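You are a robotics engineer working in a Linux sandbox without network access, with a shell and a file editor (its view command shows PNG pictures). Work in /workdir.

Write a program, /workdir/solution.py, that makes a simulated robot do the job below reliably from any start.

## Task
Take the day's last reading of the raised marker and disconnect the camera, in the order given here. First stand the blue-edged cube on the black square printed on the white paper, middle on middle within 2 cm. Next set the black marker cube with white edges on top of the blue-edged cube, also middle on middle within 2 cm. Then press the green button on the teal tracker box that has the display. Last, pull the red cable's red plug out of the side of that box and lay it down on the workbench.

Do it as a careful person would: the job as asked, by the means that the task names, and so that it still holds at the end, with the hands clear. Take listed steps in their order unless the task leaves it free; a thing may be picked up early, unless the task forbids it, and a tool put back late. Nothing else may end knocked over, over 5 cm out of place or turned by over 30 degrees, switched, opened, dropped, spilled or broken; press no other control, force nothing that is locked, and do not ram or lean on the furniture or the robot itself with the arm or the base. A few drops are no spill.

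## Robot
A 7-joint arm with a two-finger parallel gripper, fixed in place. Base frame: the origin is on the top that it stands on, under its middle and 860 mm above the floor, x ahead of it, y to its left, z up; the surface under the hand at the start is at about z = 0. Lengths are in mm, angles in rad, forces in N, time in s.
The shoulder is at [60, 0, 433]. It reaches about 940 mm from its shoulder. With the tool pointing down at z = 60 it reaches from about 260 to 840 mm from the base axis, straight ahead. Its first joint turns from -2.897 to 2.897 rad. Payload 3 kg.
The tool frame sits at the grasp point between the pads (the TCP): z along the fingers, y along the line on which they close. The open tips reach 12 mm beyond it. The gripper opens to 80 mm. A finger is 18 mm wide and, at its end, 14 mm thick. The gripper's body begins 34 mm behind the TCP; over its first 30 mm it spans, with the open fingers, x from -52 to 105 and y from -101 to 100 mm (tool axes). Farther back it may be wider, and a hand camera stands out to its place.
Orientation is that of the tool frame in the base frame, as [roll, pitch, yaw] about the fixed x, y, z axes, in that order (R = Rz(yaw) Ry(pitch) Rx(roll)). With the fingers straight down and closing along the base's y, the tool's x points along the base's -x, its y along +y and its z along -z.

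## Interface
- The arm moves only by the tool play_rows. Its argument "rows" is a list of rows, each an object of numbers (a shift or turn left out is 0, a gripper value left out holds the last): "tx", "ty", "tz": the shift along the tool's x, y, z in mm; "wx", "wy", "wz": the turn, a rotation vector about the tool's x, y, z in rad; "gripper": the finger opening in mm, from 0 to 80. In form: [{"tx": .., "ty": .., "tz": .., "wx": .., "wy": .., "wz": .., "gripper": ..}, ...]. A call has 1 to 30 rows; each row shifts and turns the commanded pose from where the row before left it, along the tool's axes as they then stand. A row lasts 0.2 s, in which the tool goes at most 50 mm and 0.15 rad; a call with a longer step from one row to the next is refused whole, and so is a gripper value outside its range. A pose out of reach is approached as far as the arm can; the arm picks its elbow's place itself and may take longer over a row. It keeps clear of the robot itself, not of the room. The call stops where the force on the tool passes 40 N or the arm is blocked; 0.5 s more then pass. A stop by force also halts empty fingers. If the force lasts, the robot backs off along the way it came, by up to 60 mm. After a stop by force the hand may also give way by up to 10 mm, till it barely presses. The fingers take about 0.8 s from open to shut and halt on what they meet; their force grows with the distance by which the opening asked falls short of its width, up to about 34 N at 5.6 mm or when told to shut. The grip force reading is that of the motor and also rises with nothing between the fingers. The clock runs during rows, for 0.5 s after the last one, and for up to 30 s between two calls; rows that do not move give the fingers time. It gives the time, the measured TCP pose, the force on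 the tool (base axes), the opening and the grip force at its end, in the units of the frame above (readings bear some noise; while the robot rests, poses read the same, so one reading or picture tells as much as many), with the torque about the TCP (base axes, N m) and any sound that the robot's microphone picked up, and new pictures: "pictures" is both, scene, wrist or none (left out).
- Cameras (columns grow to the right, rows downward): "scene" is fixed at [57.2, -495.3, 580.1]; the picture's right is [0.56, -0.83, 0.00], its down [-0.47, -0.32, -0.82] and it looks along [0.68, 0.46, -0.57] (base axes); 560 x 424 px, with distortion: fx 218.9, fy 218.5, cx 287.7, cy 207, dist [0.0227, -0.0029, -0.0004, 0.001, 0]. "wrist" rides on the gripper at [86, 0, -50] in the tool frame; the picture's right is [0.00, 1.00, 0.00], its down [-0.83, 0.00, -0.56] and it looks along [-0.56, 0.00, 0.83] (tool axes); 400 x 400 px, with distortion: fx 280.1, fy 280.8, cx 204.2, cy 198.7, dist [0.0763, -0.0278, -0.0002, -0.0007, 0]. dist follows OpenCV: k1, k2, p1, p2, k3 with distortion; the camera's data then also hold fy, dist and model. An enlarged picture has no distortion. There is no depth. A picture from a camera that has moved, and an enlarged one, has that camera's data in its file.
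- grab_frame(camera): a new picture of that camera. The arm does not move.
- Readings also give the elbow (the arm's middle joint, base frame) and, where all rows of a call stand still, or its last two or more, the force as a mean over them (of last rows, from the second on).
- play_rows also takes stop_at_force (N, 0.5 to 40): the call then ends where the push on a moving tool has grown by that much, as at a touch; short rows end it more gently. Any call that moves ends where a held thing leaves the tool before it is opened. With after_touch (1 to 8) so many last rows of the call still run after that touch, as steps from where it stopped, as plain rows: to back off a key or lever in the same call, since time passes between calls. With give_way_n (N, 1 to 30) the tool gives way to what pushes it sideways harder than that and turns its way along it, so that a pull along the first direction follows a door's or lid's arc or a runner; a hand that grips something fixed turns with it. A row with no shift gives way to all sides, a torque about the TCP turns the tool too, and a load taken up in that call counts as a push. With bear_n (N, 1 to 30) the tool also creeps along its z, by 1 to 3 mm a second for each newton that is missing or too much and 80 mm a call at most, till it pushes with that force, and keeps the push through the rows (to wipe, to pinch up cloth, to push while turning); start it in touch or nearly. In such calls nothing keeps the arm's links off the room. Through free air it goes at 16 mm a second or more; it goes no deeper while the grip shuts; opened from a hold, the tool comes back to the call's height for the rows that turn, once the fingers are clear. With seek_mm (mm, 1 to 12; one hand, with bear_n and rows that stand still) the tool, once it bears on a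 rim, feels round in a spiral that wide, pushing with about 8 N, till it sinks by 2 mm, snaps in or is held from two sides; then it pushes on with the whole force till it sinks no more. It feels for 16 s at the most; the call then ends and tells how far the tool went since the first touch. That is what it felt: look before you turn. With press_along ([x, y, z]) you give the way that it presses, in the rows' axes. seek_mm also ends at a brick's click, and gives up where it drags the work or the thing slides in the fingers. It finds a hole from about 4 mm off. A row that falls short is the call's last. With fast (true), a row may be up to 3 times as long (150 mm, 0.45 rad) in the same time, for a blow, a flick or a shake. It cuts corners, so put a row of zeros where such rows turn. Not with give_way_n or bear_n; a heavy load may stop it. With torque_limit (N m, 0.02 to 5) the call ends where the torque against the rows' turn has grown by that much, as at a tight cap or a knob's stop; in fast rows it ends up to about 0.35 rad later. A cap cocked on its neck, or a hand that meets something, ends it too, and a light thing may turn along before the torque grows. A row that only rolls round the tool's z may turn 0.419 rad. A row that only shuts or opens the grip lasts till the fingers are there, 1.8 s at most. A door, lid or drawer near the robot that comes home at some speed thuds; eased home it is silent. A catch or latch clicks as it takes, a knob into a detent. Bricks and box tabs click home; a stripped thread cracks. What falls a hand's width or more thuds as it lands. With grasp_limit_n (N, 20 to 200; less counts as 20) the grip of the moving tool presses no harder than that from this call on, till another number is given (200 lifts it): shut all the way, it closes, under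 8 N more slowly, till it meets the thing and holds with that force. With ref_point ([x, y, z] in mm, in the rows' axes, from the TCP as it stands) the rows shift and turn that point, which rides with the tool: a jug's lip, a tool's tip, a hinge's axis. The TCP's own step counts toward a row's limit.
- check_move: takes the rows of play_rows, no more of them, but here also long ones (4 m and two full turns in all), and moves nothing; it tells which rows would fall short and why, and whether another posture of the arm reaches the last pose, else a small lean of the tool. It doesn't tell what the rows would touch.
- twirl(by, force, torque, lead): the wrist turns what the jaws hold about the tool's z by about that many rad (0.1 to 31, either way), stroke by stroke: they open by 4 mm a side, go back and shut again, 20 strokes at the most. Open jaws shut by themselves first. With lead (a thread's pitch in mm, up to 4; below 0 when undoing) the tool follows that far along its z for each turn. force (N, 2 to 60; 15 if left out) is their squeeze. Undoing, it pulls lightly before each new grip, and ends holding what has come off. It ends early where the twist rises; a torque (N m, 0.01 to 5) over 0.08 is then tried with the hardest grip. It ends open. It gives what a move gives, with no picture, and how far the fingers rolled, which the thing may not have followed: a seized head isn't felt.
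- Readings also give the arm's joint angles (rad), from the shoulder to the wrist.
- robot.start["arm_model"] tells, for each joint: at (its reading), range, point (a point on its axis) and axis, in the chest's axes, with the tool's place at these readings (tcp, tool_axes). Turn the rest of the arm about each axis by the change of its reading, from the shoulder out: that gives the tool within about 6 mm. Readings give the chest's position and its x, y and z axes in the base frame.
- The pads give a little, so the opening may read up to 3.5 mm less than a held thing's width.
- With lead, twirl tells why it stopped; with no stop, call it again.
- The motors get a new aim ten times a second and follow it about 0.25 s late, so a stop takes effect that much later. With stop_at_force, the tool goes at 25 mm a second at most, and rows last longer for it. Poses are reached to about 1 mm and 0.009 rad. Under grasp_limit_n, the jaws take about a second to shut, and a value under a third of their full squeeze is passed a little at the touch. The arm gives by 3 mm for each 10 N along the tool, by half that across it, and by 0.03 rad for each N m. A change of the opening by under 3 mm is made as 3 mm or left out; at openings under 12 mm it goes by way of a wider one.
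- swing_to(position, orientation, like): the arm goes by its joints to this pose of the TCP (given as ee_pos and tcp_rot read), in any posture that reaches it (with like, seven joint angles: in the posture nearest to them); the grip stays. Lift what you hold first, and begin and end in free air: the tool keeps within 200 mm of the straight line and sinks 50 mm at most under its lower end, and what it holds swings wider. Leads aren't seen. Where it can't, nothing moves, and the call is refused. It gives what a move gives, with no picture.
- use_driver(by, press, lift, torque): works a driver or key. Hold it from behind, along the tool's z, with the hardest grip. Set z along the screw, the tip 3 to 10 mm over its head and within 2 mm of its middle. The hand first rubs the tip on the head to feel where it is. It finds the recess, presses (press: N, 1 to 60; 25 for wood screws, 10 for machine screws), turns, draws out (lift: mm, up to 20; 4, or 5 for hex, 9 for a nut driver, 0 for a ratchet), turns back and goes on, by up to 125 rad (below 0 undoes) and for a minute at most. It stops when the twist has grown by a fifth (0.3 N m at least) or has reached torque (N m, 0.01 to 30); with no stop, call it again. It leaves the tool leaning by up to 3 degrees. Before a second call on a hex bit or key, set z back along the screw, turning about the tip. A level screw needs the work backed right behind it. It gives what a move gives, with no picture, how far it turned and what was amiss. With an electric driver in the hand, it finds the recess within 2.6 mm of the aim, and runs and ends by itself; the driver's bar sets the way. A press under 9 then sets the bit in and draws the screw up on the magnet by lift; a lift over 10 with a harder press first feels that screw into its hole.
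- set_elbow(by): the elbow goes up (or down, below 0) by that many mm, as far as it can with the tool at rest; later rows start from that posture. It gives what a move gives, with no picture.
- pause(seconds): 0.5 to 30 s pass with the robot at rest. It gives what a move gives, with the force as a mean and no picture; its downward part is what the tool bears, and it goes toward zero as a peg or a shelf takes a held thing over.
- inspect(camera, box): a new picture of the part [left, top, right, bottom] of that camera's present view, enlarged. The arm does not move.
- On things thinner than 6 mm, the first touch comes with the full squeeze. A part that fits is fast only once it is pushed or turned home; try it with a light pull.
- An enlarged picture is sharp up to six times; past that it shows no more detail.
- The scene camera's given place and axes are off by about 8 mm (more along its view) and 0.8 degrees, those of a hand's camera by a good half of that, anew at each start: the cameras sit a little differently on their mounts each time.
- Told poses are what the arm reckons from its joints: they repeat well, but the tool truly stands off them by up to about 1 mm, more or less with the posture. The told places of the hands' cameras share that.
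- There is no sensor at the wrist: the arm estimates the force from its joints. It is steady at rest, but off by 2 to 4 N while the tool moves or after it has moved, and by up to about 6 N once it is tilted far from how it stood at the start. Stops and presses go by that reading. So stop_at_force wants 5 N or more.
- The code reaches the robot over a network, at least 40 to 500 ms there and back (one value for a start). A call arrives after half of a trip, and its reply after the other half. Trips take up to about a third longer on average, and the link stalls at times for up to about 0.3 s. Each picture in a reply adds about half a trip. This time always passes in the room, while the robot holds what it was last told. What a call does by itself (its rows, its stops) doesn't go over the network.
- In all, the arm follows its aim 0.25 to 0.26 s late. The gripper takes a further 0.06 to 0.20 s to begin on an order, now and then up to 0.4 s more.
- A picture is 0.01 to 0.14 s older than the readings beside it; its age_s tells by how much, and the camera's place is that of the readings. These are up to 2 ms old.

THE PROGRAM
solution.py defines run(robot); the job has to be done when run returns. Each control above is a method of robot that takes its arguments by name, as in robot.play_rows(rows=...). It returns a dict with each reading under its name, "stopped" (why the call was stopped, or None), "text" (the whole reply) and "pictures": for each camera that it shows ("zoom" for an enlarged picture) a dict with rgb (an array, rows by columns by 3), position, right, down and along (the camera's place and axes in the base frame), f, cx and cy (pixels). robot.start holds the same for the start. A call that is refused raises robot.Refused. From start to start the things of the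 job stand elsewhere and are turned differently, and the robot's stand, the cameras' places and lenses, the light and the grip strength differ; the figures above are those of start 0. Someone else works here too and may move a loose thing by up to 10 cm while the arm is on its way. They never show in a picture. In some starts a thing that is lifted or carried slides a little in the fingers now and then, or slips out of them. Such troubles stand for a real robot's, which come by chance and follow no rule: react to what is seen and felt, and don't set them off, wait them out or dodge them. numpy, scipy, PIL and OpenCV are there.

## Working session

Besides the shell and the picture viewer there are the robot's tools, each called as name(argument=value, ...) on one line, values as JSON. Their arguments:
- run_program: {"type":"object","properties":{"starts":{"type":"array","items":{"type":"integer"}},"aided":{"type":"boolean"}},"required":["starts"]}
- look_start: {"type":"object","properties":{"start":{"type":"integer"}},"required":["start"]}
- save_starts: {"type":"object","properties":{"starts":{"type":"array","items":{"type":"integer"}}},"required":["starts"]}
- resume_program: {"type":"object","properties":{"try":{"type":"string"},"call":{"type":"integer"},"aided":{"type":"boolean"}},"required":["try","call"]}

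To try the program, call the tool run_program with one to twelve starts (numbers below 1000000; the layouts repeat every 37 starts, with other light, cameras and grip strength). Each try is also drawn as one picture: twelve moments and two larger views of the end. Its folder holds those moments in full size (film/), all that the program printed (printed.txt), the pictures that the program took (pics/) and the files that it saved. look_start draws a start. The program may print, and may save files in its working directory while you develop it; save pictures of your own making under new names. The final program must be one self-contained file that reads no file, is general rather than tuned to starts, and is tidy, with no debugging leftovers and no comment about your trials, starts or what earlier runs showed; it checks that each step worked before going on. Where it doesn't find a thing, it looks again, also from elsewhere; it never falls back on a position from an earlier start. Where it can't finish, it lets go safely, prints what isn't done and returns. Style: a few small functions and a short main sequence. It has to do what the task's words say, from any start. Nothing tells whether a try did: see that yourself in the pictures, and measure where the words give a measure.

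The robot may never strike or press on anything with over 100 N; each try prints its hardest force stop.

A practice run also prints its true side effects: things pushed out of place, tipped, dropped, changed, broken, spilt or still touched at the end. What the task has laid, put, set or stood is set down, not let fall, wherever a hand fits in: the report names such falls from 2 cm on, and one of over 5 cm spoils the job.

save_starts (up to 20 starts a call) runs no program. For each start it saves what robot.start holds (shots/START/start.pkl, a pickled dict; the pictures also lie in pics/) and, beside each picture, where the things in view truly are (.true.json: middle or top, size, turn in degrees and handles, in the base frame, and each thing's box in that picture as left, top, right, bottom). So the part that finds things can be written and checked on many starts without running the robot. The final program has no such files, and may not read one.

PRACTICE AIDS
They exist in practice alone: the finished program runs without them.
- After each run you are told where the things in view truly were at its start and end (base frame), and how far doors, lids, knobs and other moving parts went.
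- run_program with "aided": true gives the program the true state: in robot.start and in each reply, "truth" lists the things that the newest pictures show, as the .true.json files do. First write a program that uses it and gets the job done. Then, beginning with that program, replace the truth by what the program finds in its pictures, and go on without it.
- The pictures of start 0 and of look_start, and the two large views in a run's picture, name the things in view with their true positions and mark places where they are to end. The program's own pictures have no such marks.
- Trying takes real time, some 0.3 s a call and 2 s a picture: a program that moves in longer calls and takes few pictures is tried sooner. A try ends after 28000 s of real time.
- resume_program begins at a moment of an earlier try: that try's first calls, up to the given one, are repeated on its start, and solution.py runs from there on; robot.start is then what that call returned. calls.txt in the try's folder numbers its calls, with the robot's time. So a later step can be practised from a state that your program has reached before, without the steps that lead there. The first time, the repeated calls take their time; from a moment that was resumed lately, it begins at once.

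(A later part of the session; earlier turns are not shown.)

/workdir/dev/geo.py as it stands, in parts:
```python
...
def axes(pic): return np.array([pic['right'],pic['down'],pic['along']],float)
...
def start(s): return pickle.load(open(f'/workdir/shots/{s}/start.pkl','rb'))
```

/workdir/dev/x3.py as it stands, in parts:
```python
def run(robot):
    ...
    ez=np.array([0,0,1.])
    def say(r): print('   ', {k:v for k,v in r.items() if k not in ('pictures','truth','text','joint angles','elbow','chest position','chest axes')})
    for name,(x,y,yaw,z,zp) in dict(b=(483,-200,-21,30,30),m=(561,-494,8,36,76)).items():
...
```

```bash
cd /workdir; mkdir -p src; cat > src/a_head.py <<'E'
"""Stack two cubes on the printed square, press CAPTURE on the tracker box, unplug its camera.

Lengths are in mm, angles in rad, places in the base frame; the workbench is z = 0.
"""
from collections import namedtuple
from itertools import product

import cv2
import numpy as np
from scipy.ndimage import maximum_filter
from scipy.optimize import least_squares
from scipy.spatial.transform import Rotation

# Things with a black square on them: their height, that square's side, what they may stand on.
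Thing = namedtuple("Thing", "name size tag floors")
SQUARE = Thing("printed square", 0.0, 41.0, (0.0,))
BLUE = Thing("blue-edged cube", 40.0, 21.4, (0.0,))
MARKER = Thing("marker cube", 50.0, 44.0, (0.0, 40.0))
BOX = Thing("tracker box", 77.0, 0.0, (0.0,))

# The middle of a thing's top and its turn. For the box: the green button, with x toward the plug.
Spot = namedtuple("Spot", "top yaw")
Pose = namedtuple("Pose", "at axes")

BUTTON_TOP = 79.5
BUTTON_RADIUS = 9.0
BUTTON_GAP = 44.0
PLUG_HEIGHT = 30.0
PLUG_WIDTH = 20.0
PLUG_THICKNESS = 14.0
CLUTTER_HEIGHT = 65.0

UP = np.array([0.0, 0.0, 1.0])
SHOULDER = np.array([60.0, 0.0, 433.0])
CAMERA_AT = np.array([86.0, 0.0, -50.0])
CAMERA_ALONG = np.array([-0.563, 0.0, 0.826])
CORNERS = np.array([[-1.0, -1.0], [-1.0, 1.0], [1.0, 1.0], [1.0, -1.0]])


class Unfinished(Exception):
    """A step could not be done."""


def turn(axis, angle):
    return Rotation.from_euler(axis, angle).as_matrix()


def heading(vector):
    return np.arctan2(vector[1], vector[0])


def wrap(angle, period=2 * np.pi):
    return (angle + period / 2) % period - period / 2


def apart(a, b):
    """Level distance between two points."""
    return np.hypot(a[0] - b[0], a[1] - b[1])


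def beside(spot, x, y, z):
    """The point at x, y in a spot's own axes, z above the bench."""
    return spot.top * [1, 1, 0] + turn("z", spot.yaw) @ [x, y, z]


E
cat > src/b_see.py <<'E'
# ---------------------------------------------------------------- pictures

class View:
    """A picture with its camera; `error` is the camera's shift and turn in its own axes."""

    def __init__(self, picture, error=np.zeros(6)):
        told = np.array([picture["right"], picture["down"], picture["along"]], float)
        self.picture = picture
        self.rgb = picture["rgb"]
        self.at = np.asarray(picture["position"], float) + error[:3] @ told
        self.axes = Rotation.from_rotvec(error[3:]).as_matrix() @ told
        self.focal = np.array([picture["f"], picture.get("fy", picture["f"])])
        self.middle = np.array([picture["cx"], picture["cy"]])
        self.dist = np.asarray(picture.get("dist", np.zeros(5)), float)

    def pixels(self, points):
        local = (np.asarray(points) - self.at) @ self.axes.T
        flat = local[..., :2] / np.maximum(local[..., 2:], 1e-3)
        r2 = np.minimum((flat ** 2).sum(axis=-1, keepdims=True), 3.0)
        bent = flat * (1 + self.dist[0] * r2 + self.dist[1] * r2 ** 2)
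        return np.clip(bent * self.focal + self.middle, -1e4, 1e4)

    def slopes(self, pixels):
        lens = np.diag([*self.focal, 1.0])
        lens[:2, 2] = self.middle
        return cv2.undistortPoints(np.reshape(pixels, (-1, 1, 2)).astype(float), lens, self.dist)[:, 0]

    def on_level(self, pixels, z):
        rays = np.c_[self.slopes(pixels), np.ones(len(pixels))] @ self.axes
        return self.at + rays * (z - self.at[2]) / rays[:, 2:]

    def shows(self, points):
        pixels = self.pixels(points)
        return ((pixels >= 0) & (pixels <= np.subtract(self.rgb.shape[1::-1], 1))).all(axis=-1)

    def log_colours(self, points):
        return np.log(sample(self.rgb, self.pixels(points)) + 8.0)


def sample(image, pixels):
    table = np.float32(pixels if pixels.ndim == 3 else pixels[None])
    values = cv2.remap(np.float32(image), table, None, cv2.INTER_LINEAR, borderMode=cv2.BORDER_REPLICATE)
    return values if pixels.ndim == 3 else values[0]


def level_grid(spot, x_range, y_range, z, step):
    """Points that cover a level rectangle given in a spot's axes."""
    x, y = np.meshgrid(np.arange(*x_range, step), np.arange(*y_range, step))
    return beside(spot, 0, 0, z) + np.dstack([x, y]) @ turn("z", spot.yaw)[:, :2].T


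def ring_mean(image, inner, outer):
    span = np.arange(-int(outer), int(outer) + 1)
    radius = np.hypot(*np.meshgrid(span, span))
    kernel = np.float32((radius >= inner) & (radius <= outer))
    return cv2.filter2D(np.float32(image), -1, kernel / kernel.sum())


def peaks(score, spacing, least, count):
    found = np.argwhere((score == maximum_filter(score, spacing)) & (score > least))
    return sorted(map(tuple, found), key=lambda index: -score[index])[:count]


def is_wood(rgb):
    hue, saturation, value = np.moveaxis(cv2.cvtColor(cv2.blur(rgb, (3, 3)), cv2.COLOR_RGB2HSV), 2, 0)
    warm = (hue > 5) & (hue < 30) & (saturation > 90) & (value > 35)
    if not warm.any():
        return warm
    return warm & (abs(hue - np.median(hue[warm])) < 7) & (saturation > 0.65 * np.median(saturation[warm]))


def likely_places(view, thing):
    """Places within reach whose colours suggest the thing, the likeliest first."""
    step = 4.0
    grid = level_grid(Spot(SHOULDER, 0.0), (-400, 960), (-960, 960), 0.6 * thing.size, step)
    usable = view.shows(grid) & (np.linalg.norm((grid - SHOULDER)[..., :2], axis=2) < 960)
    colours = view.log_colours(grid)
    palest = colours.min(axis=2)
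    white = colours[usable & (palest >= np.percentile(palest[usable], 97))].mean(axis=0)
    red, green, blue = np.moveaxis(colours - white, 2, 0)
    wood = sample(is_wood(view.rgb), view.pixels(grid)) * usable
    paper = (np.minimum(red, blue) > -0.6) & (abs(red - blue) < 0.25) & usable
    dark = np.clip(-np.maximum(red, np.maximum(green, blue)) - 0.5, 0, 0.8)

    def mean(image, inner, outer):
        return ring_mean(image, inner / step, outer / step)

    if thing is BOX:
        glow = np.clip(green - np.maximum(red, blue) - 0.1, 0, 0.6)
        score = mean(glow, 0, 50) * mean(dark, 0, 90) ** 2 * mean(wood, 120, 180)
    elif thing is BLUE:
        score = mean(np.clip(blue - red, 0, 0.7), 0, 24) * mean(np.maximum(wood, paper), 45, 65) ** 2
    elif thing is MARKER:
        score = mean(dark * (1 - wood), 0, 28) * mean(np.maximum(wood, paper), 55, 75) ** 2
    else:
        score = mean(np.clip(-green - 0.3, 0, 0.8), 0, 16) * mean(paper, 30, 48) ** 4
    score = score * usable
    return [grid[index] for index in peaks(score, 21, 0.1 * score.max(), 5)]


E
cat > dev/t_rough.py <<'E'
import sys,glob,json,pickle,time
exec(open('src/a_head.py').read()+open('src/b_see.py').read())
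def truth(s):
    T={}
    for c in ['scene','wrist']:
        for t in json.load(open(f'shots/{s}/pics/000_{c}.true.json'))['things']:
            n=t['name']
            if n=='test cube' and t['size'][0]==40 and 'b' not in T: T['b']=np.array(t['centre'])
            if n=='marker cube': T['m']=np.array(t['centre'])
            if n=='printed target': T['t']=np.array(t['top']); T['yaw']=np.radians(t['yaw'])
            if n=='camera plug': T['p']=np.array(t['centre'])
    T['x']=T['p']+turn('z',T['yaw'])@[-99,-29,47]
    return T
if __name__=='__main__':
  S=sorted(int(p.split('/')[1]) for p in glob.glob('shots/*'))
  t0=time.time()
  for s in S:
    d=pickle.load(open(f'shots/{s}/start.pkl','rb')); T=truth(s); v=View(d['pictures']['scene']); out=[]
    for k,th in zip('bmtx',(BLUE,MARKER,SQUARE,BOX)):
        L=likely_places(v,th); e=[apart(p,T[k]) for p in L]
        r=[i for i,x in enumerate(e) if x<(130 if k=='x' else 45)]
        out.append((k,r[0] if r else None,len(L),round(min(e)) if e else None))
    if any(o[1]!=0 for o in out): print(s,[o for o in out if o[1]!=0])
  print(len(S),(time.time()-t0)/len(S))
E
python3 dev/t_rough.py
```

```text
0 [('m', 1, 5, 14), ('x', 1, 3, 40)]
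1 [('m', 2, 5, 5)]
2 [('m', 1, 5, 19), ('x', 2, 3, 64)]
3 [('m', 3, 5, 34)]
4 [('x', 2, 4, 48)]
5 [('m', 4, 5, 7)]
6 [('b', 1, 5, 11), ('m', None, 5, 326)]
7 [('m', 3, 5, 5), ('x', 1, 2, 26)]
8 [('m', 1, 5, 11)]
9 [('b', 1, 5, 19), ('m', 1, 5, 12), ('x', 2, 3, 32)]
10 [('b', 2, 5, 34), ('m', 3, 5, 29)]
11 [('b', 1, 4, 11), ('m', 2, 5, 12)]
12 [('m', 1, 5, 6), ('x', 2, 3, 56)]
13 [('m', 1, 5, 2)]
14 [('b', 1, 4, 18), ('m', 1, 5, 18), ('x', 1, 3, 44)]
15 [('m', 1, 5, 1), ('x', 2, 3, 38)]
16 [('m', 1, 5, 8)]
17 [('x', 1, 3, 36)]
18 [('x', None, 2, 152)]
19 [('m', 1, 5, 12), ('x', 1, 3, 7)]
20 [('x', 2, 3, 23)]
21 [('m', 1, 5, 7), ('x', None, 1, 201)]
22 [('m', 2, 5, 8), ('x', 1, 2, 14)]
23 [('m', 1, 5, 5), ('x', 2, 3, 28)]
24 [('m', 4, 5, 18), ('x', 1, 2, 38)]
25 [('m', 4, 5, 7), ('x', 3, 4, 35)]
26 [('b', 1, 5, 20), ('m', None, 5, 177)]
27 [('m', 1, 5, 21), ('x', 3, 4, 80)]
28 [('m', 4, 5, 13), ('x', 1, 3, 26)]
29 [('b', 1, 4, 4), ('m', 2, 5, 4)]
30 [('m', 1, 5, 18)]
32 [('m', 3, 5, 10), ('x', 2, 3, 45)]
33 [('b', 1, 5, 31), ('m', 3, 5, 24), ('x', 2, 3, 36)]
34 [('m', 2, 5, 11), ('x', 2, 3, 27)]
35 [('m', 1, 5, 28)]
36 [('b', 1, 5, 6), ('m', 1, 5, 6), ('x', 2, 3, 10)]
100 [('m', 3, 5, 15), ('x', 2, 4, 19)]
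101 [('m', 1, 5, 10), ('x', 2, 3, 17)]
102 [('b', 1, 5, 8), ('m', 2, 5, 17)]
103 [('m', 1, 5, 31), ('x', 1, 2, 56)]
104 [('b', 1, 4, 5), ('m', 1, 5, 4), ('x', 1, 2, 12)]
105 [('m', 3, 5, 12), ('x', 1, 3, 26)]
106 [('m', 3, 5, 6), ('x', 2, 3, 35)]
107 [('b', 1, 5, 22), ('m', 1, 5, 19), ('x', 2, 3, 20)]
108 [('m', 1, 5, 4), ('x', 3, 4, 22)]
109 [('m', 2, 5, 11), ('x', 1, 2, 26)]
110 [('b', 1, 5, 19), ('m', 1, 5, 6), ('x', 2, 3, 28)]
111 [('m', 2, 5, 7), ('x', 2, 3, 41)]
112 [('m', 1, 5, 6), ('x', 2, 3, 28)]
113 [('x', 1, 2, 18)]
114 [('m', 3, 5, 25), ('x', 2, 3, 60)]
115 [('b', 1, 5, 21), ('m', 1, 5, 24), ('x', 2, 3, 36)]
116 [('m', 4, 5, 17)]
117 [('b', 1, 5, 3), ('m', None, 5, 397)]
118 [('m', 1, 5, 1), ('x', 2, 3, 8)]
119 [('b', 1, 5, 8)]
121 [('x', None, 3, 183)]
122 [('b', 1, 5, 18), ('m', 1, 5, 17), ('x', 1, 2, 41)]
123 [('b', 1, 5, 9), ('m', 4, 5, 6), ('x', 1, 2, 12)]
124 [('m', 4, 5, 2), ('x', 2, 3, 37)]
125 [('m', 2, 5, 8), ('x', 1, 3, 23)]
126 [('b', 1, 5, 25), ('m', None, 5, 272)]
127 [('m', 4, 5, 6), ('x', 1, 2, 21)]
128 [('x', 2, 3, 40)]
129 [('x', 2, 3, 16)]
130 [('b', 3, 5, 7), ('m', None, 5, 381)]
131 [('m', 1, 5, 12), ('x', 2, 3, 47)]
132 [('m', 2, 5, 2), ('x', 1, 2, 24)]
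133 [('m', 4, 5, 30)]
134 [('m', 3, 5, 13)]
135 [('m', 1, 5, 11), ('x', None, 1, 188)]
136 [('m', 2, 5, 17), ('x', 1, 2, 11)]
137 [('b', 1, 5, 9), ('m', 4, 5, 12)]
138 [('m', 3, 5, 10), ('x', None, 1, 148)]
139 [('m', 4, 5, 7), ('x', 2, 3, 34)]
77 0.46120090918107465
```

```bash
cd /workdir; python3 - <<'E'
s=open('src/b_see.py').read()
s=s[:s.index('def likely_places')]
s+='''def bench_tiles(view, side):
    """Middles of squares that cover the wood within reach in a picture, the nearest to the arm first."""
    frame = Spot(view.at, heading(view.axes[2]))
    wood = is_wood(view.rgb)
    tiles = []
    for x, y in product(np.arange(-6, 7) * side, repeat=2):
        points = level_grid(frame, (x - side / 2, x + side / 2), (y - side / 2, y + side / 2), 0.0, side / 12)
        near = np.linalg.norm((points - SHOULDER)[..., :2], axis=2) < REACH
        if (sample(wood, view.pixels(points)) * view.shows(points) * near).mean() > 0.06:
            tiles.append(beside(frame, x, y, 0.0))
    return sorted(tiles, key=lambda middle: apart(middle, (450, 0)))


# ---------------------------------------------------------------- recognition

def sharpened(grey, quad):
    """A dark quadrilateral's corners, from lines fitted to its edges."""
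    lines = []
    for start, end in zip(quad, np.roll(quad, -1, axis=0)):
        outward = np.array([end[1] - start[1], start[0] - end[0]]) / np.linalg.norm(end - start)
        depth = (start - quad.mean(axis=0)) @ outward
        steps = np.linspace(-1, 1, 21) * np.clip(0.16 * abs(depth), 2.0, 6.0) * np.sign(depth)
        along = start + np.linspace(0.15, 0.85, 15)[:, None] * (end - start)
        rise = np.diff(sample(grey, along[:, None] + steps[:, None] * outward), axis=1)
        weight = np.maximum(rise - 0.4 * rise.max(axis=1, keepdims=True), 1e-6)
        edge = along + (weight @ (steps[1:] + steps[:-1]) / 2 / weight.sum(axis=1))[:, None] * outward
        dx, dy, x, y = cv2.fitLine(np.float32(edge), cv2.DIST_HUBER, 0.5, 0.01, 0.01).ravel()
        lines.append(np.cross([x, y, 1], [x + dx, y + dy, 1]))
    corners = np.cross(np.roll(lines, 1, axis=0), lines)
    return corners[:, :2] / corners[:, 2:] if abs(corners[:, 2]).min() > 0.1 else quad


def dark_quads(rgb):
    """Corners of the dark four-sided patches of a picture, anticlockwise as seen."""
    grey = cv2.GaussianBlur(np.float32(rgb.max(axis=2)), (0, 0), 0.7)
    quads = []
    for level in np.geomspace(grey.min() + 14, 0.8 * grey.max() + 15, 12):
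        for contour in cv2.findContours(np.uint8(grey < level), cv2.RETR_LIST, cv2.CHAIN_APPROX_SIMPLE)[0]:
            area = -cv2.contourArea(contour, oriented=True)
            if area < 90 or contour.min() == 0 or (contour.max(axis=(0, 1)) + 1 == grey.shape[::-1]).any():
                continue
            hull = cv2.convexHull(contour, clockwise=True)
            quad = np.float64(cv2.approxPolyDP(hull, 0.035 * cv2.arcLength(hull, True), True)[:, 0])
            if len(quad) == 4 and area > 0.8 * cv2.contourArea(hull):
                quad = sharpened(grey, sharpened(grey, quad))
                if all(abs(np.sort(quad, axis=0) - np.sort(other, axis=0)).max() > 1 for other in quads):
                    quads.append(quad)
    return quads


def looks_like(view, thing, corners):
    """Whether a square in space is black, with white marks and the surround that the thing has."""
    middle = corners.mean(axis=0)
    outline = np.linspace(corners, np.roll(corners, -1, axis=0), 9)[1:-1].reshape(-1, 3) - middle

    def band(scale):
        return view.log_colours(middle + scale * outline)

    black, white, outer = band(0.86), band(1.07 if thing is MARKER else 1.14), band(1.55)
    marks = np.concatenate([band(0.29), band(0.57)])
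    halfway = (np.median(black[:, 1]) + np.median(white[:, 1])) / 2
    if (np.median(white[:, 1] - black[:, 1]) < 0.4 or np.mean(black[:, 1] < halfway) < 0.9
            or np.mean(white[:, 1] > halfway) < 0.75 or np.mean(marks[:, 1] > halfway) < 0.05):
        return False
    red, green, blue = np.median(outer, axis=0) - np.median(white, axis=0)
    if thing is BLUE:
        return blue - red > 0.35 and blue > green
    if thing is SQUARE:
        return max(abs(red), abs(green), abs(blue)) < 0.25 and np.ptp(np.median(white, axis=0)) < 0.6
    return np.ptp(np.percentile(marks, 95, axis=0)) < 0.7


def find_tag(view, thing):
    """The thing's spot and the pixels of its top square's corners, or None."""
    best, least = None, 0.11
    for quad, floor in product(view.quads, thing.floors):
        corners = view.on_level(quad, floor + thing.size)
        middle = corners.mean(axis=0)
        fit = np.mean((corners - middle) @ [1, 1j, 0] / (CORNERS @ [1, 1j]))
        misfit = abs((corners - middle) @ [1, 1j, 0] - fit * (CORNERS @ [1, 1j])).max() / thing.tag
        misfit += abs(2 * abs(fit) / thing.tag - 1)
        if misfit < least and apart(middle, SHOULDER) < REACH and looks_like(view, thing, corners):
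            best, least = (Spot(middle, np.angle(fit)), quad), misfit
    return best


def find_box(view, near, half):
    """The green button with the white one beside it, both on a plain dark top, or None."""
    step = 1.0
    grid = level_grid(Spot(near, 0.0), (-half, half), (-half, half), BOX.size, step)
    red, green, blue = np.moveaxis(view.log_colours(grid), 2, 0)

    def disc_score(feature):
        inside, around = (0, 0.75 * BUTTON_RADIUS), (1.5 * BUTTON_RADIUS, 1.9 * BUTTON_RADIUS)
        mean = [ring_mean(feature, *ring) for ring in (inside, around)]
        spread = [np.sqrt(abs(ring_mean(feature ** 2, *ring) - m ** 2)) for ring, m in zip((inside, around), mean)]
        return (mean[0] - mean[1] - 1.5 * sum(spread)) * view.shows(grid)

    def middle_of(feature, index):
        rows, columns = np.indices(feature.shape)
        radius = np.hypot(rows - index[0], columns - index[1]) / BUTTON_RADIUS
        halfway = (feature[radius < 0.5].mean() + feature[abs(radius - 1.7) < 0.2].mean()) / 2
        return grid[(radius < 1.6) & (feature > halfway)].mean(axis=0)

    greenness, paleness = green - (red + blue) / 2, (red + green + blue) / 3
    whites = peaks(disc_score(paleness), 15, 0.2, 8)
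    for first, second in product(peaks(disc_score(greenness), 15, 0.12, 4), whites):
        if abs(apart(first, second) * step - BUTTON_GAP) < 7:
            capture, clear = middle_of(greenness, first), middle_of(paleness, second)
            return Spot(capture, heading(clear - capture))
    return None


'''
s=s.replace('''        self.dist = np.asarray(picture.get("dist", np.zeros(5)), float)
''','''        self.dist = np.asarray(picture.get("dist", np.zeros(5)), float)

    @cached_property
    def quads(self):
        return dark_quads(self.rgb)
''')
open('src/b_see.py','w').write(s)
h=open('src/a_head.py').read().replace('from itertools','from functools import cached_property\nfrom itertools').replace('CAMERA_AT =','REACH = 950.0\nCAMERA_AT =')
h=h.replace("[[-1.0, -1.0], [-1.0, 1.0], [1.0, 1.0], [1.0, -1.0]]","[[-1.0, -1.0], [1.0, -1.0], [1.0, 1.0], [-1.0, 1.0]]")
open('src/a_head.py','w').write(h)
E
cat > dev/t_fine.py <<'E'
import pickle,time
exec(open('src/a_head.py').read()+open('src/b_see.py').read())
for f in '004_start0/bluez 004_start0/blue 004_start0/markz 004_start0/mark 004_start0/tgt 004_start0/tgtz 004_start0/hand3 004_start0/hand2 004_start0/box1 005_start0/b0z 005_start0/b3z 006_start0/m_held 006_start0/stack 006_start0/b_held 006_start0/disp0'.split():
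    v=View(pickle.load(open(f'runs/{f}.pkl','rb'))[0],np.array([6.26,-1.2,1.58,-.0056,-.0094,.001])*(not 'hand' in f and not 'disp' in f)); t=time.time()
    print(f,len(v.quads),end=' ')
    for th in (BLUE,MARKER,SQUARE):
        r=find_tag(v,th)
        if r: W=v.on_level(r[1],r[0].top[2]); print(th.name,r[0].top.round(1),round(np.degrees(r[0].yaw),1),np.linalg.norm(W-np.roll(W,1,0),axis=1).mean().round(2),end='; ')
    b=find_box(v,np.array([380,300,0.]),170)
    if b: print('box',b.top.round(1),round(np.degrees(b.yaw),1),end=' ')
    print(round(time.time()-t,2))
for s in range(37): print(len(bench_tiles(View(pickle.load(open(f'shots/{s}/start.pkl','rb'))['pictures']['scene']),260)),end=' ')
E
python3 dev/t_fine.py
```

```text
004_start0/bluez 2 blue-edged cube [ 483.4 -200.4   40. ] -21.8 21.65; 0.21
004_start0/blue 2 blue-edged cube [ 483.4 -200.7   40. ] -22.0 21.24; printed square [ 742.3 -183.7    0. ] -136.2 39.65; 0.21
004_start0/markz 2 marker cube [ 561.4 -494.3   50. ] -82.4 42.1; 0.21
004_start0/mark 4 marker cube [ 560.5 -494.6   50. ] -82.5 41.41; 0.21
004_start0/tgt 2 printed square [ 742.1 -182.1    0. ] -47.2 40.36; 0.2
004_start0/tgtz 2 printed square [ 742.6 -182.1   -0. ] -47.3 41.03; 0.19
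004_start0/hand3 7 blue-edged cube [ 469.9 -194.7   40. ] 159.3 21.14; printed square [ 723.4 -174.9    0. ] -136.5 40.33; 0.23
004_start0/hand2 5 printed square [ 723.5 -174.5    0. ] -136.3 40.34; box [335.3 340.7  77. ] -43.9 0.21
004_start0/box1 6 box [351.9 337.1  77. ] -44.5 0.19
005_start0/b0z 1 box [350.8 336.3  77. ] -45.6 0.19
005_start0/b3z 4 box [350.  338.9  77. ] -45.1 0.18
006_start0/m_held 4 blue-edged cube [ 740.8 -181.    40. ] -135.4 21.36; 0.2
006_start0/stack 6 marker cube [ 740.9 -179.6   90. ] -45.8 41.66; 0.2
006_start0/b_held 5 printed square [ 742.4 -181.9    0. ] -47.4 40.67; 0.22
006_start0/disp0 3 box [335.2 339.8  77. ] -43.6 0.2
18 20 19 15 18 19 17 19 20 19 22 17 22 18 21 18 15 21 21 17 18 20 17 15 17 19 40 20 13 23 18 22 23 20 21 18 19 
```

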